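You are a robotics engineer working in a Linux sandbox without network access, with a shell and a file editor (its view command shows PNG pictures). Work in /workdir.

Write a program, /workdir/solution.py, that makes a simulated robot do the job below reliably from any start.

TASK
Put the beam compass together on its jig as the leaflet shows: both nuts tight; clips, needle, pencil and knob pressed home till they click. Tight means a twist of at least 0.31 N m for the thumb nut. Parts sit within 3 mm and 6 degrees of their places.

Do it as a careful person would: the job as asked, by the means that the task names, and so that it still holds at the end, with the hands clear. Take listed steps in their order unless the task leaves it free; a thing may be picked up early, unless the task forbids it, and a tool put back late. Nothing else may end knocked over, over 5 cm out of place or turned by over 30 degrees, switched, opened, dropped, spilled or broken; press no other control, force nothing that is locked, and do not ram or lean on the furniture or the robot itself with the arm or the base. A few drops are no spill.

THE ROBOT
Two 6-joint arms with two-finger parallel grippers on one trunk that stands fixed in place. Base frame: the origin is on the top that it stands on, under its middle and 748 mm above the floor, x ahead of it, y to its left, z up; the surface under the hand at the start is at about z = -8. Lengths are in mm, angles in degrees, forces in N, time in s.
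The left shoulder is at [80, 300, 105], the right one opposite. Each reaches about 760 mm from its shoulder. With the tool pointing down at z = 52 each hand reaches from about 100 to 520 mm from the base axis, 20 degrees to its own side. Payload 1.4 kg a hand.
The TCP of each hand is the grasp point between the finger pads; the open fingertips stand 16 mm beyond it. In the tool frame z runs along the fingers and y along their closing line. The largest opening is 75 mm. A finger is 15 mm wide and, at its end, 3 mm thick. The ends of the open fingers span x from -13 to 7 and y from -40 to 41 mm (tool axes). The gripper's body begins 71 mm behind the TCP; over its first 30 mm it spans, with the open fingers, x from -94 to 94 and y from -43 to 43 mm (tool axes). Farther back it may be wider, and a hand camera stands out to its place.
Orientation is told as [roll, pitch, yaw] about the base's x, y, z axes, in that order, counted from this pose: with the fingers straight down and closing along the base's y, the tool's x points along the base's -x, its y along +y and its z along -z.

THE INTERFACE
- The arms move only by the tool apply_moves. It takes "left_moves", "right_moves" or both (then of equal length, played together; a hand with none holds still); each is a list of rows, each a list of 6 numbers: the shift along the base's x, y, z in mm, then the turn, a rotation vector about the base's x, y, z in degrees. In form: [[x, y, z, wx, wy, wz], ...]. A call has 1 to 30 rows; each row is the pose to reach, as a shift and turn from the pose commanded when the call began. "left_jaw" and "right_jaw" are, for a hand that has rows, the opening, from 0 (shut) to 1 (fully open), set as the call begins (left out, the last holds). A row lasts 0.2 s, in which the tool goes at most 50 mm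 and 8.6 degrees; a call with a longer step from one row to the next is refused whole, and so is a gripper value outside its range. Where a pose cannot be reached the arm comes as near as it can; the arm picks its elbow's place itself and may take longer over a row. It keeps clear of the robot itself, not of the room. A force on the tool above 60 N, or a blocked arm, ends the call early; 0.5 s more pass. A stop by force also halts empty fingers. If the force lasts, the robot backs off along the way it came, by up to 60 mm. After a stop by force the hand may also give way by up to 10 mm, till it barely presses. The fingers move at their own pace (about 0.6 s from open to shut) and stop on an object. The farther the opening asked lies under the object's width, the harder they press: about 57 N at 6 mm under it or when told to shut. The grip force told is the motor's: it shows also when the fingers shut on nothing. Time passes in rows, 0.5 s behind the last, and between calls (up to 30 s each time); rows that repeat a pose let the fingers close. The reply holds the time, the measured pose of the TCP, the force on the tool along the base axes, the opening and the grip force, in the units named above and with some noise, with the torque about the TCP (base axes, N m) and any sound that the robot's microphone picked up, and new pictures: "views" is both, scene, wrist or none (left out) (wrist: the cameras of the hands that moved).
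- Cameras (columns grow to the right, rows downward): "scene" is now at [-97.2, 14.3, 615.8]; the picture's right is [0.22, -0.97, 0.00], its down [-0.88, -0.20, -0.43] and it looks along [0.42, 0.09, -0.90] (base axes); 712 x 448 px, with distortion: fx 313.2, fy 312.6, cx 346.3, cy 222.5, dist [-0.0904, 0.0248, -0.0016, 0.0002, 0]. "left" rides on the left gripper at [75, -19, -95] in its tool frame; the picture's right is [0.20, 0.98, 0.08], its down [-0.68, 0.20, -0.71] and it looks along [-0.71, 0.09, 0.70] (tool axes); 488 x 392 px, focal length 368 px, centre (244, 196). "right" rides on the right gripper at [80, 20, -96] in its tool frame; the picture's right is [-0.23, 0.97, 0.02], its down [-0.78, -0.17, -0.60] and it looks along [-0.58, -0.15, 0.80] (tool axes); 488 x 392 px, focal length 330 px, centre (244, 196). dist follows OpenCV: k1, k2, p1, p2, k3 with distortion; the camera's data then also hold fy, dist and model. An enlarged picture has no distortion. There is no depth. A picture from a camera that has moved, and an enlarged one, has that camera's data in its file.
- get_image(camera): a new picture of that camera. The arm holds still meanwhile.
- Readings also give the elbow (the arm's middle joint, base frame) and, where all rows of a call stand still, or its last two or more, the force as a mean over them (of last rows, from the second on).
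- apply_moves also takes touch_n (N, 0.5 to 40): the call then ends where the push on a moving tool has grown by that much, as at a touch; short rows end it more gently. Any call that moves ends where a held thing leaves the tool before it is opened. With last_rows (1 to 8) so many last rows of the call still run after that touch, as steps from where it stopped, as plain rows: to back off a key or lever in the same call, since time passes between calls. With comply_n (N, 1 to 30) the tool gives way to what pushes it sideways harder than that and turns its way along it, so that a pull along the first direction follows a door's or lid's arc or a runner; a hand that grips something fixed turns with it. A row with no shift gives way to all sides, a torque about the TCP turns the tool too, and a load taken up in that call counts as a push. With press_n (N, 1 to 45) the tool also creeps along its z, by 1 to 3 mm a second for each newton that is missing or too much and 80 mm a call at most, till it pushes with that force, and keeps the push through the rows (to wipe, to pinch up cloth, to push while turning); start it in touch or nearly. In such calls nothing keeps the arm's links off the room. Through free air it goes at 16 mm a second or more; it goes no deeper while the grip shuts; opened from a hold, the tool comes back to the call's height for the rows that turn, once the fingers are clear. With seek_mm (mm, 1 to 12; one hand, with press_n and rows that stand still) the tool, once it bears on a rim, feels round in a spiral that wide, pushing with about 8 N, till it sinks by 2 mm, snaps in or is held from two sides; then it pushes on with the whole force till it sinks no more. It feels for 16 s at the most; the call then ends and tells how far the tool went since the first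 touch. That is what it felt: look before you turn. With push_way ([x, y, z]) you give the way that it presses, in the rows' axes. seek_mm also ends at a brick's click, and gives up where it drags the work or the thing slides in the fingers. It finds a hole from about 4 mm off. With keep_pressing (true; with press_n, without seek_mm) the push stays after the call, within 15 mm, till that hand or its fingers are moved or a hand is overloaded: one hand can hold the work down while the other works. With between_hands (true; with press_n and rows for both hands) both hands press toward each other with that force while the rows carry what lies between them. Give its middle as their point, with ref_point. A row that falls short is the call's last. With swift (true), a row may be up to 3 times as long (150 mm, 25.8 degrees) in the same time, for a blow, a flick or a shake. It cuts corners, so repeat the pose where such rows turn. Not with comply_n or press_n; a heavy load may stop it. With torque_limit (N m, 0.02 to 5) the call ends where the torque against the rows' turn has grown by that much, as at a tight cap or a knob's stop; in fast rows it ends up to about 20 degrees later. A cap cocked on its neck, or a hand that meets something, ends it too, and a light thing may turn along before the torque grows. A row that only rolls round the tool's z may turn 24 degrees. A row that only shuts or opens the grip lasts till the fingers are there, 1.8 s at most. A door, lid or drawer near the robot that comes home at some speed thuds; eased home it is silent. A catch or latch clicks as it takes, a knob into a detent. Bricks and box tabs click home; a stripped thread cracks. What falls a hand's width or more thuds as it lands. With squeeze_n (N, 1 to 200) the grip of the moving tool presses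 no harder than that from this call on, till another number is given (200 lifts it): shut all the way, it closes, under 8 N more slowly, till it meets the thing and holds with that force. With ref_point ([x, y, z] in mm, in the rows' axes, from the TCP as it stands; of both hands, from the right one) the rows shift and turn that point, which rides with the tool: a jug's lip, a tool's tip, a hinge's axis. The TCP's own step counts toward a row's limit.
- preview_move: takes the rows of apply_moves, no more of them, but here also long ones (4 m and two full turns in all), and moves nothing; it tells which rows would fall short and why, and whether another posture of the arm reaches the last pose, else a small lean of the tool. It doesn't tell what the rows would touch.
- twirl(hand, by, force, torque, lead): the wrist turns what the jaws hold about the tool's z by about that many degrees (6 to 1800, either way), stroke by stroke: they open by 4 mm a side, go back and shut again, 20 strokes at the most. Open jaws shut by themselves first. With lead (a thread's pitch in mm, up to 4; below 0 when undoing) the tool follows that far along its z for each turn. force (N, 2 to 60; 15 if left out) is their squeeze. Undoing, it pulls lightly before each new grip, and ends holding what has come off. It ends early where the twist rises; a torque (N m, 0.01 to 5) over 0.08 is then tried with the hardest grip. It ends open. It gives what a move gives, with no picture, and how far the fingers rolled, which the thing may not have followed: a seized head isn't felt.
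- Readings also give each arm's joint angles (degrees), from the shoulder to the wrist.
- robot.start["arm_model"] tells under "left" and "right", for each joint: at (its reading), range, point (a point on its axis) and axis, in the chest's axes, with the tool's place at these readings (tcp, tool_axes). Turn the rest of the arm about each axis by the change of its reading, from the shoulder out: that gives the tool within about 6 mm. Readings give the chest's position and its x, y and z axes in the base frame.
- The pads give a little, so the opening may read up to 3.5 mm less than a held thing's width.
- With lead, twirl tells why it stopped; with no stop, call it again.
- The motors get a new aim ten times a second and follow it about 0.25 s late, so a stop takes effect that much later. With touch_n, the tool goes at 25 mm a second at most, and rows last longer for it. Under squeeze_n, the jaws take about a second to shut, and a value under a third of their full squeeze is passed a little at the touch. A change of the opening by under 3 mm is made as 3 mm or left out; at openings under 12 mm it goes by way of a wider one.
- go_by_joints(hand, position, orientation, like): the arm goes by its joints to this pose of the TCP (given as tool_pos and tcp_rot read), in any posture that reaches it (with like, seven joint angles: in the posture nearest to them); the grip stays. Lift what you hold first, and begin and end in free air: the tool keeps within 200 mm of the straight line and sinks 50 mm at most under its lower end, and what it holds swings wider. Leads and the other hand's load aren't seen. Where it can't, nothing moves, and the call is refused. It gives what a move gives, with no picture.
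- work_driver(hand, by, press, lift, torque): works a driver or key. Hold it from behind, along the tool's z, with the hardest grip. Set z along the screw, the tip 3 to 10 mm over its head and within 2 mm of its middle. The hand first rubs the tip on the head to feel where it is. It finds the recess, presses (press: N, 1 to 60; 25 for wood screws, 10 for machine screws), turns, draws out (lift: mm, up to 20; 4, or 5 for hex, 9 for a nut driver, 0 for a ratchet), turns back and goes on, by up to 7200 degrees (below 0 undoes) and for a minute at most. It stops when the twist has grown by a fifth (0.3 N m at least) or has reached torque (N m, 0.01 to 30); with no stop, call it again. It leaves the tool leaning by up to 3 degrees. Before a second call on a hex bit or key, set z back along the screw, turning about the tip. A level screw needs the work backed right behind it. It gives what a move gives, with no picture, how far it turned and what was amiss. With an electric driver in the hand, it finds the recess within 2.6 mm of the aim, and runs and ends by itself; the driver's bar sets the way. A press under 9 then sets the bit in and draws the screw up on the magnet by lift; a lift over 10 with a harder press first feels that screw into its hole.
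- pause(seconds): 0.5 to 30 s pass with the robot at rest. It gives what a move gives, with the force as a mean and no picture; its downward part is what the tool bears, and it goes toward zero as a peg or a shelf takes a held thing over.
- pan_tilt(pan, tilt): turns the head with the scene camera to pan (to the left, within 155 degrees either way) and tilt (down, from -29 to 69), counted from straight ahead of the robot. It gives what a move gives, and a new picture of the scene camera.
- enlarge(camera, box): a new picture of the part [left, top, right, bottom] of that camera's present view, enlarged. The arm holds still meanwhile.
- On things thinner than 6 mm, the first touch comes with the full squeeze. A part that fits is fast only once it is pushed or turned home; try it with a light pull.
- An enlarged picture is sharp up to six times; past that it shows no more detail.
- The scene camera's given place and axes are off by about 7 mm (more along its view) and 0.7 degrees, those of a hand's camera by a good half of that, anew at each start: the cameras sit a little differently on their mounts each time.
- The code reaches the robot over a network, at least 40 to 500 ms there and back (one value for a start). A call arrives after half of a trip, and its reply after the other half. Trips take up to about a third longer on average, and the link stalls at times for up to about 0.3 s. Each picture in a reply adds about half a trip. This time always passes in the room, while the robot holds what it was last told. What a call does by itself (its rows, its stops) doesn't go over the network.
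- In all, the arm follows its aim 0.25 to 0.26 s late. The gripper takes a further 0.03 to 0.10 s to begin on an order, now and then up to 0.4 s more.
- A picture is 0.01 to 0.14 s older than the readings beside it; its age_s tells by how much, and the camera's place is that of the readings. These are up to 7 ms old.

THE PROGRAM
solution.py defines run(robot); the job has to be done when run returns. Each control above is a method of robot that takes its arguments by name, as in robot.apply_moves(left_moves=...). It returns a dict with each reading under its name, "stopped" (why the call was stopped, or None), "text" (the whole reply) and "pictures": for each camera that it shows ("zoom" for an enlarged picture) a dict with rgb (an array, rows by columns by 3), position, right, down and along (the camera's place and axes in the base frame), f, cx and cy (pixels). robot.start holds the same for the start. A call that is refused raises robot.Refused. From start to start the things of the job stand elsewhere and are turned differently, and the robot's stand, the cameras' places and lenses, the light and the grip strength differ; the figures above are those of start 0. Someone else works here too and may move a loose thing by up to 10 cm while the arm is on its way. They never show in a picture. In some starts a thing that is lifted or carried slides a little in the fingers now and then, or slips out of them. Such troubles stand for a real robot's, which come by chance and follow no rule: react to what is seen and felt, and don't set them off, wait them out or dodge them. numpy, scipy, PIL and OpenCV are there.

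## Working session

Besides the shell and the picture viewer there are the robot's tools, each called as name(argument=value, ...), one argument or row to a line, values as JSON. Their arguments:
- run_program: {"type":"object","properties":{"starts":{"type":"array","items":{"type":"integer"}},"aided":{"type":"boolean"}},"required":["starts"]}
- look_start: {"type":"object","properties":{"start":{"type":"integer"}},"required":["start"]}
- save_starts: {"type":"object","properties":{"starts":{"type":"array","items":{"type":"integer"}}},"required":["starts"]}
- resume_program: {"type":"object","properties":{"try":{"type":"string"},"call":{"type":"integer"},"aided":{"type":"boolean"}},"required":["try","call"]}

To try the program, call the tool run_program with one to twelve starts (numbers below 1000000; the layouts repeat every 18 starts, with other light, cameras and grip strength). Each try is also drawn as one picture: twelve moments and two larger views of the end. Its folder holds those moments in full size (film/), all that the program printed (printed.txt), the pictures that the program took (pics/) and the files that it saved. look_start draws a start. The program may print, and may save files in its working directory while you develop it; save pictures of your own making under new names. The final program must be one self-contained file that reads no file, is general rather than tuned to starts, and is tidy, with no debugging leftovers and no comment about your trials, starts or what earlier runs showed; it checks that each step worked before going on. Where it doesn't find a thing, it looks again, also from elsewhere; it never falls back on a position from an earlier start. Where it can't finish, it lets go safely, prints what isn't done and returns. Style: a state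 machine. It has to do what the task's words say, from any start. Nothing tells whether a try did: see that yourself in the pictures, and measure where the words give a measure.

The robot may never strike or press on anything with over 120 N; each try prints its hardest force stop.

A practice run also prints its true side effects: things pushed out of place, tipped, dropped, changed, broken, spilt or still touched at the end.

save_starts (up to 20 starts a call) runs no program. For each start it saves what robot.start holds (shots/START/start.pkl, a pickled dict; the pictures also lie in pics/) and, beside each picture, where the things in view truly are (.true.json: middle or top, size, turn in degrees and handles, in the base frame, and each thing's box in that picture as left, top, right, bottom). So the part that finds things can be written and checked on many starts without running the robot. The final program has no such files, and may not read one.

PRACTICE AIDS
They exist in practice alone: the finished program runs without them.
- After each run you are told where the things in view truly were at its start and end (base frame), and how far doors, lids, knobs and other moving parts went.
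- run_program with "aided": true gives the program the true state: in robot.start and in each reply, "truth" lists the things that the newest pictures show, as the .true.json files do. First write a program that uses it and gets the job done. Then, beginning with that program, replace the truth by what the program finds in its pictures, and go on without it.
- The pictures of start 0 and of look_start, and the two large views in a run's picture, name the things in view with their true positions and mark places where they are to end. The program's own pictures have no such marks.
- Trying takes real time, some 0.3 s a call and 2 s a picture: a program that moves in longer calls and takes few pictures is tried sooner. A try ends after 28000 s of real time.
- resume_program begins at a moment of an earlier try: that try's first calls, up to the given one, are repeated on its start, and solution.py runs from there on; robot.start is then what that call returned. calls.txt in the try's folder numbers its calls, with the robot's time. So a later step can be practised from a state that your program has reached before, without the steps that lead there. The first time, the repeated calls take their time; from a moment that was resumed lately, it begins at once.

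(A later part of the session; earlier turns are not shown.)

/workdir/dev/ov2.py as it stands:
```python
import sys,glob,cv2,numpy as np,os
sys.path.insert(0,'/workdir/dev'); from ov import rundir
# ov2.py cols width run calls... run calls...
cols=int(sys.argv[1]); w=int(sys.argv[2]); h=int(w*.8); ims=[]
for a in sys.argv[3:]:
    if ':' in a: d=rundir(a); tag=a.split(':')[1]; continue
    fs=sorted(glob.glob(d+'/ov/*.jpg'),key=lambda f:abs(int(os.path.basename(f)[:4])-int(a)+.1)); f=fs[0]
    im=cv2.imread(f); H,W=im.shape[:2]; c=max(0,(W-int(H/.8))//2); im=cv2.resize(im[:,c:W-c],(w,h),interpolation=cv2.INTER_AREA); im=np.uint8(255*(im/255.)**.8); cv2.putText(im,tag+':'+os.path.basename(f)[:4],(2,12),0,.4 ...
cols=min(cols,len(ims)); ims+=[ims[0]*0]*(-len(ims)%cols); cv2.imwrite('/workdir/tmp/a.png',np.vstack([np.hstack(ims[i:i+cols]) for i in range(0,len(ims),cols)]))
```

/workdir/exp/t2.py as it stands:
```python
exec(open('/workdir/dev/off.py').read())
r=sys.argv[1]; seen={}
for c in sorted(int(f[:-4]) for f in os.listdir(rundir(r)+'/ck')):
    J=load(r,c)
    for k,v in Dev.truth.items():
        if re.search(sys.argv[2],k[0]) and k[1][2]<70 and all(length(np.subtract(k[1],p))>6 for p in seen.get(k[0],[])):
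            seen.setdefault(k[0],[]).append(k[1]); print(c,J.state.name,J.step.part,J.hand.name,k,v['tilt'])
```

run_program(
  starts=[207,209,212,208,203,200,201,206,198,199],
  aided=true,
)

```text
start 207: the program ran to its end; ended at 2087 s after 1543 calls; force stops 0; side effects: none; picture: runs/052_start207/film.png
truly, at the start (base frame, mm): needle head middle [479.0, 407.0, 21.0], turned -134.0 degrees; pencil head middle [511.0, 609.0, 30.0], turned 129.0 degrees; compass beam middle [313.0, 2.0, 19.0], turned 169.0 degrees; pressure pad middle [409.0, 629.0, 16.0], turned -103.0 degrees; pressure pad middle [393.0, 559.0, 16.0], turned -103.0 degrees; thumb nut middle [325.0, 631.0, 11.0], turned 23.0 degrees; end clip middle [323.0, 38.0, 10.0], turned 132.0 degrees; thumb nut middle [335.0, 520.0, 2.0], turned -40.0 degrees; end clip middle [396.0, 47.0, 10.0], turned 36.0 degrees; compass needle middle [236.0, 115.0, 58.0], turned -154.0 degrees; holder pencil middle [213.0, 65.0, 63.0], turned 43.0 degrees; wooden knob middle [412.0, 205.0, 7.0], turned -157.0 degrees; white t-shirt middle [294.0, -238.0, 34.0], its own corners (two of the hem, then the upper outer ends) [[307.0, -178.0, 1.0], [298.0, -240.0, 1.0], [194.0, -257.0, 1.0], [380.0, -207.0, 1.0]], the middle of its top edge [272.0, -326.0, 3.0], 19% lying open; laundry tray middle [289.0, -236.0, 25.0], turned -102.0 degrees; head board middle [407.0, 592.0, 4.0], turned -103.0 degrees; compass jig middle [344.0, 324.0, 37.0], turned -102.0 degrees
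truly, at the end (base frame, mm): needle head middle [360.0, 394.0, 74.0], turned -102.0 degrees; pencil head middle [332.0, 255.0, 74.0], turned -102.0 degrees; compass beam middle [359.0, 322.0, 76.0], turned -101.0 degrees; pressure pad middle [373.0, 391.0, 87.0], turned -103.0 degrees; thumb nut middle [344.0, 253.0, 98.0], turned -69.0 degrees; end clip middle [379.0, 426.0, 80.0], turned 79.0 degrees; thumb nut middle [373.0, 391.0, 98.0], turned -157.0 degrees; end clip middle [338.0, 219.0, 80.0], turned -101.0 degrees; compass needle middle [345.0, 397.0, 70.0], turned -78.0 degrees; holder pencil middle [317.0, 258.0, 75.0], turned 95.0 degrees; wooden knob middle [345.0, 397.0, 124.0], turned -157.0 degrees; compass jig middle [345.0, 325.0, 37.0], turned -102.0 degrees; white t-shirt middle [294.0, -238.0, 34.0], its own corners (two of the hem, then the upper outer ends) [[307.0, -178.0, 1.0], [298.0, -240.0, 1.0], [194.0, -257.0, 1.0], [380.0, -207.0, 1.0]], the middle of its top edge [272.0, -326.0, 3.0], 19% lying open; laundry tray middle [289.0, -236.0, 25.0], turned -102.0 degrees; head board middle [407.0, 592.0, 4.0], turned -103.0 degrees; compass leaflet middle [642.0, 241.0, 128.0], turned -97.0 degrees
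APPROACH: the pencil head is not where it was
APPROACH: the nut 2 is not where it was
APPROACH: the nut 2 is not where it was
TAKE: the clip 1 is not where it should be
TAKE: the left hand does not get into place
The compass is assembled.

start 209: the program ran to its end; ended at 1302 s after 796 calls; force stops 0; side effects: none; picture: runs/052_start209/film.png
truly, at the start (base frame, mm): needle head middle [405.0, 287.0, 37.0], turned -81.0 degrees; pencil head middle [362.0, 369.0, 37.0], turned -135.0 degrees; compass beam middle [292.0, -288.0, 26.0], turned 171.0 degrees; pressure pad middle [324.0, 338.0, 20.0], turned -88.0 degrees; pressure pad middle [326.0, 262.0, 20.0], turned -88.0 degrees; thumb nut middle [249.0, 319.0, 15.0], turned 144.0 degrees; end clip middle [365.0, -136.0, 7.0], turned -21.0 degrees; thumb nut middle [401.0, 106.0, 7.0], turned 110.0 degrees; end clip middle [173.0, -119.0, 10.0], turned 86.0 degrees; compass needle middle [184.0, -171.0, 70.0], turned -99.0 degrees; holder pencil middle [176.0, -223.0, 75.0], turned -99.0 degrees; wooden knob middle [314.0, -178.0, 22.0], turned 21.0 degrees; head board middle [331.0, 300.0, 8.0], turned -88.0 degrees; beam board middle [300.0, -238.0, 34.0], turned -99.0 degrees; flag middle [441.0, 538.0, 18.0], its own corners [[403.0, 467.0, 4.0], [386.0, 567.0, 0.0], [400.0, 631.0, 0.0], [532.0, 492.0, 1.0]], 36% lying open; white t-shirt middle [261.0, -539.0, 38.0], its own corners (two of the hem, then the upper outer ends) [[269.0, -478.0, 5.0], [265.0, -541.0, 5.0], [162.0, -565.0, 4.0], [345.0, -502.0, 4.0]], the middle of its top edge [245.0, -629.0, 7.0], 19% lying open
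truly, at the end (base frame, mm): needle head middle [285.0, 104.0, 88.0], turned -99.0 degrees; pencil head middle [263.0, -53.0, 88.0], turned -100.0 degrees; compass beam middle [288.0, 23.0, 90.0], turned -98.0 degrees; pressure pad middle [277.0, -56.0, 103.0], turned -99.0 degrees; thumb nut middle [299.0, 102.0, 115.0], turned 74.0 degrees; end clip middle [272.0, -94.0, 95.0], turned -98.0 degrees; thumb nut middle [277.0, -55.0, 115.0], turned -25.0 degrees; end clip middle [241.0, 30.0, 33.0], turned 142.0 degrees; compass needle middle [184.0, -171.0, 70.0], turned -99.0 degrees; wooden knob middle [314.0, -178.0, 22.0], turned 104.0 degrees; head board middle [331.0, 300.0, 8.0], turned -88.0 degrees; beam board middle [300.0, -238.0, 34.0], turned -99.0 degrees; laundry tray middle [255.0, -537.0, 26.0], turned -98.0 degrees
APPROACH: the right arm has no free way
APPROACH: the right arm has no free way
APPROACH: the right arm has no free way
APPROACH: the right arm has no free way
APPROACH: the right arm has no free way
APPROACH: the right arm has no free way
APPROACH: the right arm has no free way
crashed

start 212: the program ran to its end; ended at 1927 s after 1039 calls; force stops 0; side effects: beam head pencil is still touched; beam bar is still touched; picture: runs/052_start212/film.png
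truly, at the start (base frame, mm): needle head middle [344.0, 161.0, 22.0], turned 137.0 degrees; pencil head middle [356.0, 350.0, 31.0], turned 72.0 degrees; compass beam middle [264.0, -263.0, 20.0], turned 1.0 degrees; pressure pad middle [258.0, 320.0, 17.0], turned -77.0 degrees; pressure pad middle [276.0, 242.0, 17.0], turned -77.0 degrees; thumb nut middle [161.0, 281.0, 12.0], turned 173.0 degrees; end clip middle [142.0, -195.0, 12.0], turned 1.0 degrees; thumb nut middle [239.0, 213.0, 12.0], turned -113.0 degrees; end clip middle [319.0, -163.0, 12.0], turned 136.0 degrees; compass needle middle [150.0, -209.0, 58.0], turned 111.0 degrees; holder pencil middle [153.0, -177.0, 63.0], turned 50.0 degrees; wooden knob middle [134.0, -110.0, 8.0], turned -24.0 degrees; head board middle [273.0, 282.0, 5.0], turned -77.0 degrees; beam board middle [263.0, -219.0, 27.0], turned -89.0 degrees; white t-shirt middle [294.0, -536.0, 35.0], its own corners (two of the hem, then the upper outer ends) [[294.0, -474.0, 2.0], [298.0, -537.0, 2.0], [199.0, -574.0, 1.0], [372.0, -488.0, 2.0]], the middle of its top edge [289.0, -627.0, 4.0], 19% lying open; flag middle [336.0, 556.0, 15.0], its own corners [[307.0, 480.0, 1.0], [278.0, 577.0, -3.0], [283.0, 642.0, -3.0], [432.0, 521.0, -2.0]], 36% lying open
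truly, at the end (base frame, mm): needle head middle [401.0, 48.0, 17.0], turned -125.0 degrees; pencil head middle [320.0, -66.0, 20.0], turned -125.0 degrees; compass beam middle [353.0, -3.0, 27.0], turned 55.0 degrees; end clip middle [110.0, 119.0, 3.0], turned 133.0 degrees; end clip middle [290.0, -87.0, 27.0], turned -126.0 degrees; holder pencil middle [286.0, -219.0, 63.0], turned -74.0 degrees; wooden knob middle [93.0, -124.0, 7.0], turned 72.0 degrees; beam board middle [359.0, -127.0, 27.0], turned -17.0 degrees; compass jig middle [233.0, 26.0, 38.0], turned -91.0 degrees; compass leaflet middle [562.0, -2.0, 129.0], turned -92.0 degrees; head board middle [273.0, 282.0, 5.0], turned -77.0 degrees; laundry tray middle [288.0, -535.0, 23.0], turned -91.0 degrees
truly, parts that move: light switch rocker turns from -7 (shut) to 7 (open) degrees: 7 at the start, 7 to 7 on the way, 7 at the end
TAKE: the left arm has no free way
TAKE: the left arm has no free way
TAKE: the left arm has no free way
TAKE: the left arm has no free way
TAKE: the right arm has no free way
TAKE: the right arm did not get there: out of reach
TAKE: the clip 2 is not where it should be
crashed

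start 208: the program ran to its end; ended at 1799 s after 1264 calls; force stops 0; side effects: none; picture: runs/052_start208/film.png
truly, at the start (base frame, mm): needle head middle [366.0, 181.0, 16.0], turned 109.0 degrees; pencil head middle [336.0, 416.0, 25.0], turned -133.0 degrees; compass beam middle [293.0, -145.0, 6.0], turned 6.0 degrees; pressure pad middle [254.0, 369.0, 11.0], turned -81.0 degrees; pressure pad middle [266.0, 290.0, 11.0], turned 88.0 degrees; thumb nut middle [208.0, 344.0, 6.0], turned 125.0 degrees; end clip middle [277.0, -245.0, 5.0], turned 104.0 degrees; thumb nut middle [327.0, 272.0, 6.0], turned 81.0 degrees; end clip middle [230.0, -199.0, -3.0], turned 84.0 degrees; compass needle middle [266.0, -186.0, 49.0], turned 72.0 degrees; holder pencil middle [279.0, -216.0, 57.0], turned -100.0 degrees; wooden knob middle [395.0, -36.0, 1.0], turned 36.0 degrees; beam board middle [375.0, -203.0, 20.0], turned -84.0 degrees; head board middle [265.0, 330.0, -1.0], turned -81.0 degrees; white t-shirt middle [437.0, -474.0, 29.0], its own corners (two of the hem, then the upper outer ends) [[427.0, -412.0, -4.0], [441.0, -474.0, -4.0], [350.0, -527.0, -4.0], [506.0, -414.0, -4.0]], the middle of its top edge [447.0, -564.0, -2.0], 19% lying open; laundry tray middle [431.0, -474.0, 20.0], turned -81.0 degrees
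truly, at the end (base frame, mm): needle head middle [277.0, 140.0, 68.0], turned -81.0 degrees; pencil head middle [298.0, 2.0, 68.0], turned -81.0 degrees; compass beam middle [300.0, 74.0, 70.0], turned 99.0 degrees; pressure pad middle [289.0, 142.0, 81.0], turned 98.0 degrees; thumb nut middle [289.0, 142.0, 92.0], turned 111.0 degrees; end clip middle [316.0, -29.0, 74.0], turned -81.0 degrees; thumb nut middle [311.0, 4.0, 92.0], turned 146.0 degrees; end clip middle [284.0, 177.0, 74.0], turned -81.0 degrees; compass needle middle [262.0, 138.0, 64.0], turned 117.0 degrees; holder pencil middle [283.0, 0.0, 69.0], turned -91.0 degrees; wooden knob middle [262.0, 138.0, 118.0], turned 179.0 degrees; white t-shirt middle [437.0, -474.0, 29.0], its own corners (two of the hem, then the upper outer ends) [[427.0, -412.0, -4.0], [441.0, -474.0, -4.0], [350.0, -527.0, -4.0], [506.0, -414.0, -4.0]], the middle of its top edge [447.0, -564.0, -2.0], 19% lying open; head board middle [265.0, 330.0, -1.0], turned -81.0 degrees; laundry tray middle [431.0, -474.0, 20.0], turned -81.0 degrees; beam board middle [386.0, -208.0, 20.0], turned -83.0 degrees; flag middle [300.0, 610.0, 9.0], its own corners [[284.0, 531.0, -5.0], [239.0, 621.0, -9.0], [233.0, 687.0, -9.0], [400.0, 592.0, -8.0]], 36% lying open
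truly, parts that move: light switch rocker turns from -7 (shut) to 7 (open) degrees: 7 at the start, 7 to 7 on the way, 7 at the end
The compass is assembled.

start 203: the program ran to its end; ended at 3286 s after 1991 calls; force stops 0; side effects: none; picture: runs/052_start203/film.png
truly, at the start (base frame, mm): needle head middle [381.0, 98.0, 17.0], turned 63.0 degrees; pencil head middle [382.0, 242.0, 26.0], turned 178.0 degrees; compass beam middle [318.0, -308.0, 15.0], turned -179.0 degrees; pressure pad middle [311.0, 290.0, 11.0], turned -101.0 degrees; pressure pad middle [296.0, 211.0, 11.0], turned -101.0 degrees; thumb nut middle [282.0, 318.0, 6.0], turned 155.0 degrees; end clip middle [303.0, -171.0, -2.0], turned -100.0 degrees; thumb nut middle [376.0, 163.0, 6.0], turned -86.0 degrees; end clip middle [164.0, -259.0, -2.0], turned 66.0 degrees; compass needle middle [189.0, -213.0, 52.0], turned 80.0 degrees; holder pencil middle [215.0, -278.0, 59.0], turned 94.0 degrees; wooden knob middle [353.0, -202.0, 11.0], turned 130.0 degrees; head board middle [310.0, 249.0, -1.0], turned -101.0 degrees; beam board middle [317.0, -262.0, 22.0], turned -89.0 degrees; flag middle [382.0, 530.0, 9.0], its own corners [[350.0, 455.0, -5.0], [324.0, 553.0, -8.0], [332.0, 618.0, -8.0], [476.0, 492.0, -7.0]], 36% lying open; white t-shirt middle [302.0, -560.0, 30.0], its own corners (two of the hem, then the upper outer ends) [[305.0, -498.0, -4.0], [306.0, -561.0, -4.0], [206.0, -595.0, -4.0], [382.0, -515.0, -4.0]], the middle of its top edge [295.0, -650.0, -2.0], 19% lying open
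truly, at the end (base frame, mm): needle head middle [266.0, 76.0, 71.0], turned -94.0 degrees; compass beam middle [276.0, 3.0, 73.0], turned -93.0 degrees; end clip middle [270.0, -105.0, 77.0], turned -92.0 degrees; thumb nut middle [279.0, 75.0, 95.0], turned 15.0 degrees; end clip middle [127.0, -367.0, -2.0], turned 73.0 degrees; compass needle middle [129.0, -292.0, 55.0], turned 13.0 degrees; holder pencil middle [151.0, -335.0, 60.0], turned 151.0 degrees; wooden knob middle [329.0, -34.0, 2.0], turned -5.0 degrees; compass jig middle [261.0, 4.0, 33.0], turned -93.0 degrees; compass leaflet middle [584.0, 1.0, 123.0], turned -94.0 degrees; head board middle [310.0, 249.0, -1.0], turned -101.0 degrees; beam board middle [250.0, -279.0, 22.0], turned -62.0 degrees; laundry tray middle [296.0, -559.0, 18.0], turned -93.0 degrees
truly, parts that move: light switch rocker turns from -7 (shut) to 7 (open) degrees: 7 at the start, 7 to 7 on the way, 7 at the end
TAKE: the clip 1 is not where it should be
TAKE: the right arm has no free way
TAKE: the clip 1 is not where it should be
TAKE: the clip 1 is not where it should be
TAKE: the right arm has no free way
TAKE: the right hand does not get into place
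TAKE: the clip 1 is not where it should be
LOCATE: the clip 2 was not found
APPROACH: the clip 2 is not where it was
LOCATE: the clip 2 was not found
APPROACH: the clip 2 is not where it was
APPROACH: the clip 2 is not where it was
APPROACH: the clip 2 is not where it was
APPROACH: the clip 2 is not where it was
crashed

start 200: the program ran to its end; ended at 1662 s after 1149 calls; force stops 0; side effects: none; picture: runs/052_start200/film.png
truly, at the start (base frame, mm): needle head middle [406.0, 161.0, 26.0], turned 63.0 degrees; pencil head middle [336.0, 346.0, 35.0], turned -176.0 degrees; compass beam middle [323.0, -289.0, 24.0], turned 4.0 degrees; pressure pad middle [241.0, 317.0, 19.0], turned -87.0 degrees; pressure pad middle [245.0, 242.0, 19.0], turned -87.0 degrees; thumb nut middle [188.0, 335.0, 14.0], turned 152.0 degrees; end clip middle [394.0, -75.0, 6.0], turned 95.0 degrees; thumb nut middle [290.0, 226.0, 14.0], turned -145.0 degrees; end clip middle [366.0, -201.0, 15.0], turned 179.0 degrees; compass needle middle [200.0, -203.0, 65.0], turned -86.0 degrees; holder pencil middle [204.0, -253.0, 70.0], turned -86.0 degrees; wooden knob middle [172.0, -155.0, 10.0], turned 160.0 degrees; beam board middle [320.0, -242.0, 31.0], turned -86.0 degrees; head board middle [249.0, 280.0, 7.0], turned -87.0 degrees; white t-shirt middle [356.0, -543.0, 37.0], its own corners (two of the hem, then the upper outer ends) [[353.0, -481.0, 4.0], [360.0, -544.0, 4.0], [264.0, -586.0, 4.0], [432.0, -491.0, 4.0]], the middle of its top edge [356.0, -634.0, 6.0], 19% lying open; flag middle [342.0, 549.0, 17.0], its own corners [[316.0, 472.0, 4.0], [282.0, 567.0, 0.0], [284.0, 633.0, 0.0], [439.0, 520.0, 1.0]], 36% lying open
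truly, at the end (base frame, mm): needle head middle [280.0, 86.0, 82.0], turned -87.0 degrees; pencil head middle [286.0, -62.0, 82.0], turned -87.0 degrees; compass beam middle [297.0, 13.0, 84.0], turned 93.0 degrees; pressure pad middle [293.0, 87.0, 96.0], turned -89.0 degrees; pressure pad middle [300.0, -62.0, 96.0], turned 92.0 degrees; thumb nut middle [300.0, -62.0, 107.0], turned 74.0 degrees; end clip middle [292.0, 124.0, 88.0], turned 93.0 degrees; thumb nut middle [293.0, 87.0, 107.0], turned 42.0 degrees; end clip middle [302.0, -98.0, 88.0], turned -86.0 degrees; compass needle middle [263.0, 86.0, 78.0], turned -45.0 degrees; holder pencil middle [270.0, -63.0, 83.0], turned -5.0 degrees; wooden knob middle [263.0, 86.0, 135.0], turned -159.0 degrees; white t-shirt middle [356.0, -543.0, 37.0], its own corners (two of the hem, then the upper outer ends) [[353.0, -481.0, 4.0], [360.0, -544.0, 4.0], [264.0, -586.0, 4.0], [432.0, -491.0, 4.0]], the middle of its top edge [356.0, -634.0, 6.0], 19% lying open; beam board middle [320.0, -241.0, 31.0], turned -86.0 degrees; head board middle [249.0, 280.0, 7.0], turned -87.0 degrees; laundry tray middle [350.0, -542.0, 25.0], turned -88.0 degrees
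CARRY: the left arm did not get there: stopped in row 4 (left hand): the held thing left the tool; the commanded pose is now the measured one
The compass is assembled.

start 201: the program ran to its end; ended at 1945 s after 1230 calls; force stops 0; side effects: none; picture: runs/052_start201/film.png
truly, at the start (base frame, mm): needle head middle [461.0, 83.0, 19.0], turned -40.0 degrees; pencil head middle [439.0, 293.0, 29.0], turned 129.0 degrees; compass beam middle [323.0, -147.0, -4.0], turned -1.0 degrees; pressure pad middle [367.0, 302.0, 14.0], turned -95.0 degrees; pressure pad middle [360.0, 227.0, 14.0], turned -95.0 degrees; thumb nut middle [312.0, 348.0, 7.0], turned -162.0 degrees; end clip middle [393.0, -231.0, 8.0], turned -152.0 degrees; thumb nut middle [427.0, 235.0, 9.0], turned 1.0 degrees; end clip middle [198.0, -269.0, -1.0], turned 166.0 degrees; compass needle middle [246.0, -219.0, 57.0], turned 10.0 degrees; holder pencil middle [251.0, -267.0, 62.0], turned -83.0 degrees; wooden knob middle [426.0, -121.0, 4.0], turned -38.0 degrees; head board middle [369.0, 264.0, 1.0], turned -95.0 degrees; beam board middle [364.0, -250.0, 24.0], turned -83.0 degrees; flag middle [479.0, 524.0, 11.0], its own corners [[442.0, 452.0, -3.0], [423.0, 552.0, -7.0], [436.0, 616.0, -7.0], [570.0, 480.0, -6.0]], 36% lying open; white t-shirt middle [321.0, -557.0, 31.0], its own corners (two of the hem, then the upper outer ends) [[328.0, -495.0, -2.0], [325.0, -558.0, -2.0], [223.0, -585.0, -3.0], [404.0, -518.0, -3.0]], the middle of its top edge [307.0, -646.0, 0.0], 19% lying open
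truly, at the end (base frame, mm): needle head middle [332.0, 88.0, 73.0], turned -92.0 degrees; pencil head middle [327.0, -57.0, 73.0], turned -92.0 degrees; compass beam middle [343.0, 15.0, 76.0], turned -92.0 degrees; pressure pad middle [345.0, 88.0, 87.0], turned -93.0 degrees; thumb nut middle [345.0, 87.0, 98.0], turned -5.0 degrees; end clip middle [339.0, -93.0, 80.0], turned -92.0 degrees; thumb nut middle [340.0, -57.0, 98.0], turned 159.0 degrees; end clip middle [346.0, 124.0, 80.0], turned 89.0 degrees; compass needle middle [316.0, 88.0, 70.0], turned 30.0 degrees; holder pencil middle [311.0, -56.0, 74.0], turned -166.0 degrees; wooden knob middle [316.0, 88.0, 125.0], turned -176.0 degrees; beam board middle [364.0, -250.0, 24.0], turned -83.0 degrees; white t-shirt middle [321.0, -557.0, 31.0], its own corners (two of the hem, then the upper outer ends) [[328.0, -495.0, -2.0], [325.0, -558.0, -2.0], [223.0, -585.0, -3.0], [404.0, -518.0, -3.0]], the middle of its top edge [307.0, -646.0, 0.0], 19% lying open; head board middle [369.0, 264.0, 1.0], turned -95.0 degrees; laundry tray middle [315.0, -555.0, 18.0], turned -97.0 degrees; flag middle [479.0, 524.0, 11.0], its own corners [[442.0, 452.0, -3.0], [423.0, 552.0, -7.0], [436.0, 616.0, -7.0], [570.0, 480.0, -6.0]], 36% lying open
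SET_DOWN: the right arm did not get there: out of reach
The compass is assembled.

start 206: the program ran to its end; ended at 1685 s after 1106 calls; force stops 0; side effects: none; picture: runs/052_start206/film.png
truly, at the start (base frame, mm): needle head middle [390.0, 140.0, 25.0], turned -4.0 degrees; pencil head middle [376.0, 296.0, 34.0], turned 99.0 degrees; compass beam middle [401.0, -313.0, 22.0], turned -164.0 degrees; pressure pad middle [267.0, 327.0, 17.0], turned -82.0 degrees; pressure pad middle [278.0, 255.0, 17.0], turned -82.0 degrees; thumb nut middle [194.0, 339.0, 12.0], turned -81.0 degrees; end clip middle [444.0, -269.0, 13.0], turned 77.0 degrees; thumb nut middle [180.0, 118.0, 4.0], turned 36.0 degrees; end clip middle [235.0, -138.0, 4.0], turned 166.0 degrees; compass needle middle [254.0, -254.0, 66.0], turned -74.0 degrees; holder pencil middle [269.0, -304.0, 71.0], turned -74.0 degrees; wooden knob middle [415.0, -64.0, 8.0], turned 3.0 degrees; beam board middle [386.0, -265.0, 30.0], turned -74.0 degrees; head board middle [278.0, 292.0, 5.0], turned -82.0 degrees; white t-shirt middle [461.0, -513.0, 35.0], its own corners (two of the hem, then the upper outer ends) [[450.0, -452.0, 1.0], [465.0, -513.0, 1.0], [376.0, -568.0, 1.0], [529.0, -451.0, 1.0]], the middle of its top edge [474.0, -603.0, 3.0], 19% lying open; laundry tray middle [455.0, -513.0, 22.0], turned -80.0 degrees
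truly, at the end (base frame, mm): needle head middle [282.0, 105.0, 84.0], turned -80.0 degrees; pencil head middle [311.0, -50.0, 84.0], turned -80.0 degrees; compass beam middle [311.0, 30.0, 87.0], turned -80.0 degrees; pressure pad middle [296.0, 108.0, 99.0], turned -81.0 degrees; thumb nut middle [325.0, -47.0, 111.0], turned -37.0 degrees; end clip middle [290.0, 145.0, 91.0], turned -80.0 degrees; thumb nut middle [296.0, 107.0, 111.0], turned 49.0 degrees; end clip middle [332.0, -86.0, 91.0], turned -80.0 degrees; compass needle middle [265.0, 102.0, 80.0], turned -40.0 degrees; holder pencil middle [294.0, -53.0, 85.0], turned -24.0 degrees; wooden knob middle [265.0, 102.0, 140.0], turned 178.0 degrees; head board middle [278.0, 292.0, 5.0], turned -82.0 degrees; beam board middle [386.0, -265.0, 30.0], turned -73.0 degrees; white t-shirt middle [461.0, -513.0, 35.0], its own corners (two of the hem, then the upper outer ends) [[450.0, -452.0, 1.0], [465.0, -513.0, 1.0], [376.0, -568.0, 1.0], [529.0, -451.0, 1.0]], the middle of its top edge [474.0, -603.0, 3.0], 19% lying open; flag middle [294.0, 567.0, 15.0], its own corners [[280.0, 487.0, 1.0], [232.0, 577.0, -3.0], [225.0, 642.0, -3.0], [394.0, 551.0, -2.0]], 36% lying open; laundry tray middle [455.0, -513.0, 22.0], turned -80.0 degrees
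truly, parts that move: light switch rocker turns from -7 (shut) to 7 (open) degrees: 7 at the start, 7 to 7 on the way, 7 at the end
The compass is assembled.

start 198: the program ran to its end; ended at 1756 s after 1226 calls; force stops 0; side effects: none; picture: runs/052_start198/film.png
truly, at the start (base frame, mm): needle head middle [433.0, 241.0, 31.0], turned 9.0 degrees; pencil head middle [418.0, 399.0, 21.0], turned -126.0 degrees; compass beam middle [354.0, -254.0, 19.0], turned 179.0 degrees; pressure pad middle [381.0, 340.0, 14.0], turned -104.0 degrees; pressure pad middle [365.0, 272.0, 14.0], turned -104.0 degrees; thumb nut middle [241.0, 392.0, 0.0], turned -175.0 degrees; end clip middle [209.0, -158.0, 9.0], turned 161.0 degrees; thumb nut middle [218.0, 304.0, 0.0], turned 68.0 degrees; end clip middle [280.0, -139.0, 9.0], turned 130.0 degrees; compass needle middle [232.0, -153.0, 62.0], turned -91.0 degrees; holder pencil middle [235.0, -220.0, 67.0], turned -3.0 degrees; wooden knob middle [407.0, -66.0, 5.0], turned 167.0 degrees; head board middle [378.0, 305.0, 1.0], turned -104.0 degrees; beam board middle [355.0, -204.0, 27.0], turned -91.0 degrees; white t-shirt middle [359.0, -505.0, 32.0], its own corners (two of the hem, then the upper outer ends) [[360.0, -443.0, -2.0], [363.0, -506.0, -2.0], [264.0, -542.0, -2.0], [438.0, -458.0, -2.0]], the middle of its top edge [354.0, -595.0, 0.0], 19% lying open; laundry tray middle [353.0, -504.0, 22.0], turned -91.0 degrees
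truly, at the end (base frame, mm): needle head middle [310.0, 137.0, 80.0], turned -91.0 degrees; pencil head middle [306.0, -21.0, 80.0], turned -91.0 degrees; compass beam middle [323.0, 58.0, 83.0], turned -91.0 degrees; pressure pad middle [324.0, 137.0, 95.0], turned -92.0 degrees; pressure pad middle [321.0, -21.0, 95.0], turned -93.0 degrees; thumb nut middle [320.0, -21.0, 107.0], turned 0.0 degrees; end clip middle [320.0, -59.0, 87.0], turned 89.0 degrees; thumb nut middle [324.0, 136.0, 107.0], turned -74.0 degrees; end clip middle [325.0, 176.0, 87.0], turned -92.0 degrees; compass needle middle [293.0, 137.0, 76.0], turned 97.0 degrees; holder pencil middle [289.0, -20.0, 81.0], turned -51.0 degrees; wooden knob middle [293.0, 137.0, 136.0], turned -178.0 degrees; white t-shirt middle [359.0, -505.0, 32.0], its own corners (two of the hem, then the upper outer ends) [[360.0, -443.0, -2.0], [363.0, -506.0, -2.0], [264.0, -542.0, -2.0], [438.0, -458.0, -2.0]], the middle of its top edge [354.0, -595.0, 0.0], 19% lying open; head board middle [378.0, 305.0, 1.0], turned -104.0 degrees; laundry tray middle [353.0, -504.0, 22.0], turned -91.0 degrees; beam board middle [346.0, -204.0, 27.0], turned -91.0 degrees
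truly, parts that move: light switch rocker turns from -7 (shut) to 7 (open) degrees: 7 at the start, 7 to 7 on the way, 7 at the end
The compass is assembled.

start 199: the program ran to its end; ended at 2163 s after 1405 calls; force stops 0; side effects: none; picture: runs/052_start199/film.png
truly, at the start (base frame, mm): needle head middle [521.0, 470.0, 30.0], turned -32.0 degrees; pencil head middle [531.0, 407.0, 30.0], turned 70.0 degrees; compass beam middle [319.0, -102.0, 19.0], turned 173.0 degrees; pressure pad middle [452.0, 521.0, 15.0], turned -115.0 degrees; pressure pad middle [422.0, 457.0, 15.0], turned -115.0 degrees; thumb nut middle [377.0, 569.0, 10.0], turned 13.0 degrees; end clip middle [400.0, 49.0, 1.0], turned -57.0 degrees; thumb nut middle [516.0, 326.0, 1.0], turned -92.0 degrees; end clip middle [256.0, -8.0, 10.0], turned -44.0 degrees; compass needle middle [213.0, 8.0, 61.0], turned -97.0 degrees; holder pencil middle [206.0, -42.0, 66.0], turned -97.0 degrees; wooden knob middle [308.0, 60.0, 6.0], turned -6.0 degrees; white t-shirt middle [276.0, -335.0, 32.0], its own corners (two of the hem, then the upper outer ends) [[291.0, -275.0, -1.0], [280.0, -337.0, -1.0], [175.0, -350.0, -2.0], [363.0, -307.0, -2.0]], the middle of its top edge [251.0, -422.0, 1.0], 19% lying open; laundry tray middle [271.0, -332.0, 20.0], turned -104.0 degrees; beam board middle [325.0, -54.0, 27.0], turned -97.0 degrees; head board middle [443.0, 487.0, 2.0], turned -115.0 degrees
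truly, at the end (base frame, mm): needle head middle [369.0, 299.0, 78.0], turned -104.0 degrees; pencil head middle [332.0, 152.0, 78.0], turned -104.0 degrees; compass beam middle [364.0, 222.0, 81.0], turned 76.0 degrees; pressure pad middle [345.0, 149.0, 93.0], turned -105.0 degrees; pressure pad middle [382.0, 295.0, 93.0], turned -105.0 degrees; thumb nut middle [382.0, 296.0, 104.0], turned -53.0 degrees; end clip middle [391.0, 332.0, 85.0], turned 76.0 degrees; thumb nut middle [345.0, 148.0, 104.0], turned 126.0 degrees; end clip middle [336.0, 112.0, 85.0], turned -105.0 degrees; compass needle middle [353.0, 303.0, 74.0], turned -44.0 degrees; holder pencil middle [316.0, 156.0, 79.0], turned -37.0 degrees; wooden knob middle [353.0, 303.0, 132.0], turned -165.0 degrees; white t-shirt middle [276.0, -335.0, 32.0], its own corners (two of the hem, then the upper outer ends) [[291.0, -275.0, -1.0], [280.0, -337.0, -1.0], [175.0, -350.0, -2.0], [363.0, -307.0, -2.0]], the middle of its top edge [251.0, -422.0, 1.0], 19% lying open; laundry tray middle [271.0, -332.0, 20.0], turned -104.0 degrees; compass jig middle [349.0, 225.0, 38.0], turned -104.0 degrees; head board middle [443.0, 487.0, 2.0], turned -115.0 degrees
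APPROACH: the pad 2 is not where it was
INSERT: the knob does not enter
VERIFY: the knob is not where it should be
STAND_UP: the right arm did not get there: out of reach
RECOVER: the right hand does not come free
VERIFY: the knob does not sit well
The compass is assembled.
```

```bash
cd /workdir && cat dev/lg.sh dev/rg.sh; dev/rg.sh 052:209 690 800 'see|nudge|miss|aim' 200 | tail -42
```

```text
#!/bin/bash
# lg.sh run pattern-to-drop
d=$(python3 -c "import sys;sys.path.insert(0,'/workdir/dev');from ov import rundir;print(rundir('$1'))"); grep -Ev "${2:-xxxx}" $d/log.txt | sed 's/\. / /g; s/\.\]/]/g; s/  */ /g; s/\[ /[/g; s/ \]/]/g; s/-0\([] ]\)/0\1/g' | cut -c1-${3:-170}
#!/bin/bash
# rg.sh run from to [drop] [width]
/workdir/dev/lg.sh $1 "${4:-nudge|CHECKP}" ${5:-120} | awk -v a=$2 -v b=$3 '$1>=a && $1<=b' | cut -d' ' -f1,3-
721 tipped [0.2 -0.5 0.5 -1.3 -0.1 0]
722 tipped [0 -1.1 1.1 -1 -0.1 0]
722 CHECKPOINT choose_step clip 2 cpu 133
729 TROUBLE approach the right arm has no free way
729 CHECKPOINT recover clip 2 cpu 144
731 CHECKPOINT choose_step clip 2 cpu 144
732 tipped [0.2 -0.4 0.3 -1.3 -0.3 0]
733 tipped [0 -1.1 1.1 -1 -0.4 0]
733 CHECKPOINT choose_step clip 2 cpu 144
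740 TROUBLE approach the right arm has no free way
740 CHECKPOINT recover clip 2 cpu 155
742 CHECKPOINT choose_step clip 2 cpu 155
743 tipped [0.2 -0.4 0.3 -1.3 -0.3 0]
744 tipped [0 -1.1 1.1 -0.9 -0.2 0]
744 CHECKPOINT choose_step clip 2 cpu 155
751 TROUBLE approach the right arm has no free way
751 CHECKPOINT recover clip 2 cpu 166
753 CHECKPOINT choose_step clip 2 cpu 166
754 tipped [0.2 -0.3 0.1 -1.3 -0.6 0]
755 tipped [0 -1.1 1.1 -1 -0.1 0]
755 CHECKPOINT choose_step clip 2 cpu 166
762 TROUBLE approach the right arm has no free way
762 CHECKPOINT recover clip 2 cpu 177
764 CHECKPOINT choose_step clip 2 cpu 177
765 tipped [0.2 -0.3 0.1 -1.3 -0.5 0]
766 tipped [0 -1.1 1 -1 0.1 0]
766 CHECKPOINT choose_step clip 2 cpu 177
773 TROUBLE approach the right arm has no free way
773 CHECKPOINT recover clip 2 cpu 188
775 CHECKPOINT choose_step clip 2 cpu 188
776 tipped [0.2 -0.3 0.1 -1.3 -0.3 0]
777 tipped [0.1 -1 1 -0.9 -0.5 0]
777 CHECKPOINT choose_step clip 2 cpu 188
784 TROUBLE approach the right arm has no free way
784 CHECKPOINT recover clip 2 cpu 199
786 CHECKPOINT choose_step clip 2 cpu 199
787 tipped [0.2 -0.2 0.1 -1.3 -0.4 0]
788 tipped [0.1 -1.1 1.1 -1 -0.4 0]
788 CHECKPOINT choose_step clip 2 cpu 199
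795 TROUBLE approach the right arm has no free way
795 Traceback (most recent call last):
795 END cpu 210
```

```bash
cd /workdir && grep -E 'PLAN|TROUBLE|CALL|SURVEY|Error' runs/052_start212/log.txt | cut -c1-190 | awk '$1>600 || /SURVEY/ || $1<200' | tail -70
```

```text
64 75s SURVEY 0.94 jig[226.  13.  36.] leaflet[538.  -6. 118.] beam board[ 250. -216.   21.] needle head[337. 154.  14.] pencil head[349. 346.  21.] pencil[ 142. -189.   64.] needle[ 139. -2
120 219s PLAN pencil right insert cost 3.3 open 31 lean 15/15 cpu 0.4
129 235s PLAN needle head left insert cost 0.9 open 37 lean 1/0 cpu 1.5
131 235s PLAN needle head left insert cost 0.9 open 37 lean 1/0 cpu 0.2
143 253s PLAN needle head left insert cost 0.4 open 0 lean 1/0 cpu 0.1
173 292s PLAN pencil head left insert cost 0.7 open 37 lean 8/8 cpu 1.3
175 292s PLAN pencil head left insert cost 0.7 open 37 lean 8/8 cpu 0.2
187 309s PLAN pencil head left insert cost 0.3 open 0 lean 8/8 cpu 0.1
624 1115s   CALL apply_moves {'swift': False, 'squeeze_n': 20, 'torque_limit': 0.2} stopped in row 7 (left hand): the torque grew by the amount asked; the commanded pose is now the measured 
647 1153s PLAN clip 1 left set_down cost 21.3 open 42 lean 31/45 cpu 11.5
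650 1172s PLAN clip 1 right set_down cost 22.5 open 35 lean 1/0 cpu 10.9
669 1200s PLAN clip 1 right set_down cost 20.4 open 0 lean 2/1 cpu 2.4
687 1231s PLAN clip 1 right insert cost 13.8 open 35 lean 37/52 cpu 1.3
691 1231s PLAN clip 1 right insert cost 15.4 open 35 lean 30/60 cpu 2.9
705 1254s PLAN clip 1 right insert cost 12.7 open 0 lean 29/61 cpu 0.0
733 1305s PLAN clip 1 left insert cost 7.6 open 26 lean 38/0 cpu 0.5
753 1335s   CALL apply_moves {'swift': False} heard: snap
759 1346s PLAN clip 1 right insert cost 2.3 open 35 lean 29/0 cpu 0.7
785 1408s PLAN clip 2 right set_down cost 45.3 open 42 lean 30/23 cpu 11.5
790 1427s PLAN clip 2 left set_down cost 52.7 open 32 lean 43/38 cpu 11.0
791 1429s TROUBLE take the left arm has no free way
806 1454s PLAN clip 2 right set_down cost 41.2 open 42 lean 22/23 cpu 10.1
811 1471s PLAN clip 2 left set_down cost 53.4 open 32 lean 43/38 cpu 13.4
812 1478s TROUBLE take the left arm has no free way
826 1502s PLAN clip 2 right set_down cost 43.2 open 42 lean 22/23 cpu 11.3
834 1524s PLAN clip 2 left set_down cost 53.4 open 32 lean 43/38 cpu 14.6
835 1532s TROUBLE take the left arm has no free way
849 1555s PLAN clip 2 right set_down cost 43.2 open 42 lean 22/23 cpu 10.8
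861 1579s PLAN clip 2 left set_down cost 54.0 open 32 lean 43/38 cpu 16.4
862 1587s TROUBLE take the left arm has no free way
876 1610s PLAN clip 2 right set_down cost 43.2 open 42 lean 22/23 cpu 10.9
884 1610s PLAN clip 2 right set_down cost 51.5 open 39 lean 43/37 cpu 14.0
885 1630s TROUBLE take the right arm has no free way
903 1667s PLAN clip 2 right set_down cost 45.8 open 39 lean 43/37 cpu 11.5
907 1667s PLAN clip 2 right set_down cost 50.3 open 32 lean 37/30 cpu 10.6
914 1690s   CALL apply_moves {'swift': False} right hand out of reach, approached as far as the arm can: row 3 (row 3: the arm would meet the robot's body; short by 3.0 mm and 0.0 degrees)
915 1691s TROUBLE take the right arm did not get there: out of reach
934 1729s PLAN clip 2 left set_down cost 41.3 open 42 lean 19/15 cpu 8.6
942 1750s PLAN clip 2 left set_down cost 49.3 open 39 lean 37/30 cpu 14.2
971 1798s TROUBLE take the clip 2 is not where it should be
1009 1847s SURVEY 0.928 jig[232.  27.  40.] leaflet[556.   4. 122.] beam board[ 359. -126.   26.] needle head[233.  96.  73.] pencil head[233. -43.  73.] pencil[ 158. -178.   64.] needle[ 15
1023 1886s PLAN clip 2 left set_down cost 45.6 open 39 lean 62/22 cpu 8.7
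1026 1900s PLAN clip 2 left set_down cost 52.5 open 23 lean 54/38 cpu 6.2
1038 1924s TROUBLE take the left hand does not get into place
RuntimeError: too many
```

```bash
cd /workdir && dev/rg.sh 052:212 934 1040 'nudge|CHECKP|True|None' 170 | head -50; python3 dev/ov2.py 3 480 052:212 779 784 933 947 951 970
```

```text
934 exam left clip 2 0.82 [146 -195 8] up [-1 0 0]
934 exam settle clip 2 [0.1 0.1 -0.5]
934 PLAN clip 2 left set_down cost 41.3 open 42 lean 19/15 cpu 8.6
937 preview right hand would fall short: row 8 (row 8: the arm would meet the robot's body; short by 7.0 mm and 0.0 degrees; no clear posture reaches the last pose 
938 preview right hand would fall short: row 8 (row 8: the arm would meet the robot's body; short by 7.0 mm and 0.0 degrees; no clear posture reaches the last pose 
942 PLAN clip 2 left set_down cost 49.3 open 39 lean 37/30 cpu 14.2
949 miss [1.77 5.38 4.42 -1.04 0.12 0.44] F [0 0.3 1.6]
951 miss [1.64 5.18 3.92 -0.94 0.13 0.53] F [0.1 7.2 -0.5]
953 miss [0.27 4.27 1.96 -0.71 0.1 0.46] F [-1.1 1.5 1.1]
955 miss [0.37 4.22 1.81 -0.68 0.09 0.37] F [-0.6 -0.5 1.1]
957 miss [0.4 4.13 1.71 -0.64 0.08 0.36] F [-0.4 -1.3 1]
959 miss [0.41 4.09 1.65 -0.62 0.08 0.34] F [-0.1 -0.7 1]
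959 aim 6 1.4
961 miss [-0.8 6.34 3.3 -1.35 0.21 0.44] F [-0.7 1.4 2.6]
963 miss [-0.56 6.27 2.97 -1.5 0.37 0.44] F [-1.3 0.6 3]
965 miss [-0.2 6.16 2.83 -1.43 0.67 0.9] F [-0.9 -1.2 2]
967 miss [-0.12 6.07 2.75 -1.6 0.9 0.88] F [-1.4 0.8 2.9]
967 aim 4 4.0
970 see left clip 2 False [-0.05 e0.21 b0.24 c0.72 sh0.50 su22] [-0.04 e0.11 b0.13 c0.45 sh0.71 su6] d 0.0mm 0.0deg
971 see left clip 2 False [-0.03 e0.24 b0.26 c0.74 sh0.39 su21] [-0.04 e0.24 b0.26 c0.67 sh0.56 su24] d 0.0mm 0.0deg
971 TROUBLE take the clip 2 is not where it should be
976 see left beam board False [0.01 e0.01 b0.02 c0.14 sh0.35 su0] [0.02 e0.03 b0.05 c0.15 sh0.36 su2] d 0.0mm 0.0deg
976 see left pencil False [0.01 e0.01 b0.02 c0.01 sh0.55 su0] [0.01 e0.01 b0.03 c0.01 sh0.59 su0] d 0.0mm 0.0deg
976 see left needle False [0.03 e0.03 b0.03 c1.00 sh0.37 su0] [0.03 e0.03 b0.03 c1.00 sh0.36 su1] d 0.0mm 0.0deg
978 see left beam board False [0.05 e0.07 b0.09 c0.24 sh0.68 su1] [0.05 e0.07 b0.09 c0.24 sh0.66 su1] d 0.0mm 0.0deg
978 see left needle False [0.09 e0.15 b0.16 c0.69 sh1.00 su11] [0.12 e0.15 b0.16 c0.72 sh1.00 su5] d 0.0mm 0.0deg
978 see left knob False [0.06 e0.09 b0.18 c0.18 sh1.00 su0] [0.06 e0.09 b0.17 c0.18 sh1.00 su0] d 0.0mm 0.0deg
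978 miss [-9.37 -9.15 -8.07 1.28 -1.71 -1.2] F [2.6 1 -2.1]
978 aim 1 3.2
979 dip -7.8 -1.3 [0.7 -5.7 -0.8]
982 see left clip 2 False [0.05 e0.10 b0.18 c0.22 sh1.00 su8] [0.13 e0.23 b0.31 c0.24 sh1.00 su9] d 0.0mm 0.0deg
985 see scene needle head False [0.04 e0.04 b0.09 c0.25 sh0.50 su0] [0.08 e0.10 b0.16 c0.30 sh0.54 su2] d 0.0mm 0.0deg
985 see scene nut 1 False [0.03 e0.05 b0.11 c0.00 sh0.95 su0] [0.03 e0.05 b0.12 c0.00 sh1.00 su1] d 0.0mm 0.0deg
985 tipped [0 0 0 0 0 0]
986 see scene pencil head False [0.05 e0.04 b0.11 c0.24 sh0.49 su0] [0.09 e0.17 b0.18 c0.56 sh0.56 su15] d 0.0mm 0.0deg
986 see scene nut 2 False [0.11 e0.14 b0.23 c0.28 sh0.94 su1] [0.13 e0.16 b0.26 c0.28 sh0.95 su2] d 0.0mm 0.0deg
986 tipped [0 0 0 0 0 0]
988 see scene beam board False [0.04 e0.06 b0.07 c0.23 sh0.92 su2] [0.04 e0.06 b0.07 c0.22 sh0.92 su1] d 0.0mm 0.0deg
990 see scene clip 2 False [0.04 e0.10 b0.24 c0.00 sh1.00 su7] [0.05 e0.12 b0.28 c0.00 sh1.00 su6] d 0.0mm 0.0deg
998 exam scene jig 0.86 [231 25 35] up [0 0 1]
1004 exam scene beam board 0.76 [361 -135 25] up [0 0 1]
1009 exam scene clip 2 0.92 [301 -84 9] up [0.2 -0.8 -0.5]
1009 SURVEY 0.928 jig[232 27 40] leaflet[556 4 122] beam board[359 -126 26] needle head[233 96 73] pencil head[233 -43 73] pencil[158 -178 64] needle[154 -209 58] p
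1019 see left clip 1 False [0.01 e0.08 b0.10 c0.69 sh0.42 su0] [0.25 e0.38 b0.45 c0.56 sh0.79 su17] d 0.0mm 0.0deg
1020 exam left clip 2 0.5 [288 -90 24] up [-0.1 -0.8 -0.7]
1023 exam right clip 2 0.69 [287 -87 23] up [0 -0.8 -0.6]
1023 exam settle clip 2 [1.1 -1.5 2.5]
1023 PLAN clip 2 left set_down cost 45.6 open 39 lean 62/22 cpu 8.7
1026 PLAN clip 2 left set_down cost 52.5 open 23 lean 54/38 cpu 6.2
1029 see left nut 2 False [0.08 e0.11 b0.13 c0.59 sh0.79 su5] [0.25 e0.30 b0.31 c0.85 sh0.92 su12] d 0.0mm 0.0deg
```

```bash
cd /workdir && grep -E 'PLAN|TROUBLE|CALL|SURVEY|Error' runs/052_start203/log.txt | cut -c1-150 | awk '$1>600' | grep -v torque_limit | tail -70; python3 exp/t2.py 052_start203 'clip|beam board|jig|compass needle|holder' | head -50
```

```text
745 1223s PLAN clip 1 right insert cost 24.9 open 23 lean 81/52 cpu 2.9
754 1241s PLAN clip 1 right insert cost 24.9 open 23 lean 55/52 cpu 17.1
762 1256s PLAN pencil right slide cost 4.7 open 32 lean 15/15 cpu 0.3
764 1256s PLAN pencil right slide cost 4.8 open 32 lean 15/15 cpu 0.2
801 1310s PLAN clip 1 right insert cost 24.0 open 23 lean 112/52 cpu 3.3
806 1329s PLAN clip 1 left set_down cost 72.8 open 42 lean 49/22 cpu 11.4
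812 1342s TROUBLE take the clip 1 is not where it should be
834 1376s PLAN clip 1 right insert cost 24.3 open 23 lean 81/52 cpu 2.8
842 1376s PLAN clip 1 right set_down cost 50.5 open 28 lean 27/15 cpu 7.0
843 1387s TROUBLE take the right arm has no free way
865 1414s PLAN clip 1 right insert cost 26.3 open 23 lean 112/52 cpu 2.7
870 1432s PLAN clip 1 right set_down cost 72.5 open 28 lean 22/8 cpu 11.0
876 1442s TROUBLE take the clip 1 is not where it should be
897 1471s PLAN clip 1 right insert cost 26.2 open 23 lean 112/52 cpu 2.9
899 1471s PLAN clip 1 right set_down cost 50.8 open 32 lean 44/30 cpu 4.8
904 1486s TROUBLE take the clip 1 is not where it should be
925 1513s PLAN clip 1 right insert cost 26.2 open 23 lean 81/52 cpu 2.9
931 1513s PLAN clip 1 right set_down cost 52.2 open 28 lean 27/15 cpu 7.4
932 1524s TROUBLE take the right arm has no free way
954 1553s PLAN clip 1 right insert cost 28.2 open 30 lean 46/45 cpu 3.0
958 1553s PLAN clip 1 right insert cost 29.9 open 27 lean 42/52 cpu 1.6
970 1572s TROUBLE take the right hand does not get into place
989 1602s PLAN clip 1 right insert cost 32.7 open 30 lean 41/45 cpu 3.2
991 1602s PLAN clip 1 right insert cost 35.7 open 30 lean 41/45 cpu 1.5
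1000 1618s TROUBLE take the clip 1 is not where it should be
1027 1638s SURVEY 0.957 jig[265.   4.  34.] leaflet[572.   0. 120.] beam board[ 255. -278.   20.] needle head[270.  77.  68.] pencil head[264. -67.  6
1037 1666s PLAN clip 1 right insert cost 29.2 open 35 lean 35/60 cpu 10.9
1039 1666s PLAN clip 1 right set_down cost 25.7 open 39 lean 39/38 cpu 7.5
1055 1702s PLAN clip 1 right insert cost 12.4 open 0 lean 39/49 cpu 1.6
1090 1770s PLAN clip 1 left insert cost 6.8 open 26 lean 22/0 cpu 0.5
1124 1814s   CALL apply_moves {'swift': False} heard: snap
1130 1825s PLAN clip 1 right insert cost 3.2 open 35 lean 20/0 cpu 1.2
1248 2030s TROUBLE locate the clip 2 was not found
1294 2109s TROUBLE approach the clip 2 is not where it was
1433 2337s TROUBLE locate the clip 2 was not found
1537 2516s TROUBLE approach the clip 2 is not where it was
1659 2730s TROUBLE approach the clip 2 is not where it was
1777 2922s TROUBLE approach the clip 2 is not where it was
1905 3147s TROUBLE approach the clip 2 is not where it was
1990 3283s TROUBLE approach the clip 2 is not where it was
RuntimeError: too many
4 CHOOSE_STEP needle head left ('end clip', (303.0, -171.0, -2.0)) 90
4 CHOOSE_STEP needle head left ('end clip', (164.0, -259.0, -2.0)) 90
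4 CHOOSE_STEP needle head left ('compass needle', (189.0, -213.0, 52.0)) 4
4 CHOOSE_STEP needle head left ('holder pencil', (215.0, -278.0, 59.0)) 2
4 CHOOSE_STEP needle head left ('beam board', (317.0, -262.0, 22.0)) 0
4 CHOOSE_STEP needle head left ('compass jig', (261.0, 3.0, 33.0)) 0
137 CHOOSE_STEP needle right ('holder pencil', (203.0, -268.0, 62.0)) 1
180 CHOOSE_STEP needle head right ('compass needle', (202.0, -219.0, 59.0)) 1
1000 RECOVER clip 1 right ('compass needle', (200.0, -236.0, 56.0)) 3
1000 RECOVER clip 1 right ('holder pencil', (206.0, -284.0, 60.0)) 2
1000 RECOVER clip 1 right ('end clip', (155.0, -261.0, -2.0)) 90
1000 RECOVER clip 1 right ('end clip', (128.0, -272.0, -2.0)) 90
1000 RECOVER clip 1 right ('compass needle', (205.0, -269.0, 56.0)) 3
1000 RECOVER clip 1 right ('holder pencil', (221.0, -314.0, 61.0)) 3
1000 RECOVER clip 1 right ('beam board', (328.0, -274.0, 24.0)) 1
1000 RECOVER clip 1 right ('compass needle', (199.0, -271.0, 57.0)) 4
1000 RECOVER clip 1 right ('beam board', (322.0, -276.0, 25.0)) 2
1000 RECOVER clip 1 right ('compass needle', (190.0, -287.0, 55.0)) 2
1000 RECOVER clip 1 right ('holder pencil', (210.0, -330.0, 59.0)) 0
1000 RECOVER clip 1 right ('beam board', (312.0, -281.0, 22.0)) 0
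1006 CHOOSE_STEP clip 1 right ('compass needle', (167.0, -270.0, 55.0)) 2
1006 CHOOSE_STEP clip 1 right ('holder pencil', (184.0, -314.0, 60.0)) 2
1006 CHOOSE_STEP clip 1 right ('beam board', (288.0, -269.0, 22.0)) 0
1006 CHOOSE_STEP clip 1 right ('end clip', (297.0, -164.0, -2.0)) 90
1006 CHOOSE_STEP clip 1 right ('end clip', (114.0, -280.0, -2.0)) 90
1006 CHOOSE_STEP clip 1 right ('compass needle', (164.0, -273.0, 60.0)) 3
1006 CHOOSE_STEP clip 1 right ('beam board', (284.0, -264.0, 22.0)) 0
1006 CHOOSE_STEP clip 1 right ('end clip', (293.0, -156.0, -2.0)) 90
1006 CHOOSE_STEP clip 1 right ('end clip', (105.0, -294.0, -2.0)) 90
1006 CHOOSE_STEP clip 1 right ('compass needle', (135.0, -258.0, 60.0)) 4
1006 CHOOSE_STEP clip 1 right ('holder pencil', (152.0, -304.0, 67.0)) 1
1006 CHOOSE_STEP clip 1 right ('beam board', (257.0, -262.0, 28.0)) 2
1006 CHOOSE_STEP clip 1 right ('end clip', (260.0, -152.0, -2.0)) 90
1006 CHOOSE_STEP clip 1 right ('end clip', (105.0, -319.0, -2.0)) 90
1006 CHOOSE_STEP clip 1 right ('compass needle', (127.0, -272.0, 55.0)) 2
1006 CHOOSE_STEP clip 1 right ('holder pencil', (143.0, -317.0, 60.0)) 1
1006 CHOOSE_STEP clip 1 right ('beam board', (248.0, -277.0, 22.0)) 0
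1006 CHOOSE_STEP clip 1 right ('end clip', (127.0, -367.0, -2.0)) 90
1006 CHOOSE_STEP clip 1 right ('compass needle', (130.0, -292.0, 55.0)) 0
1006 CHOOSE_STEP clip 1 right ('holder pencil', (151.0, -335.0, 60.0)) 0
1055 CARRY clip 1 right ('end clip', (258.0, -153.0, 17.0)) 89
```

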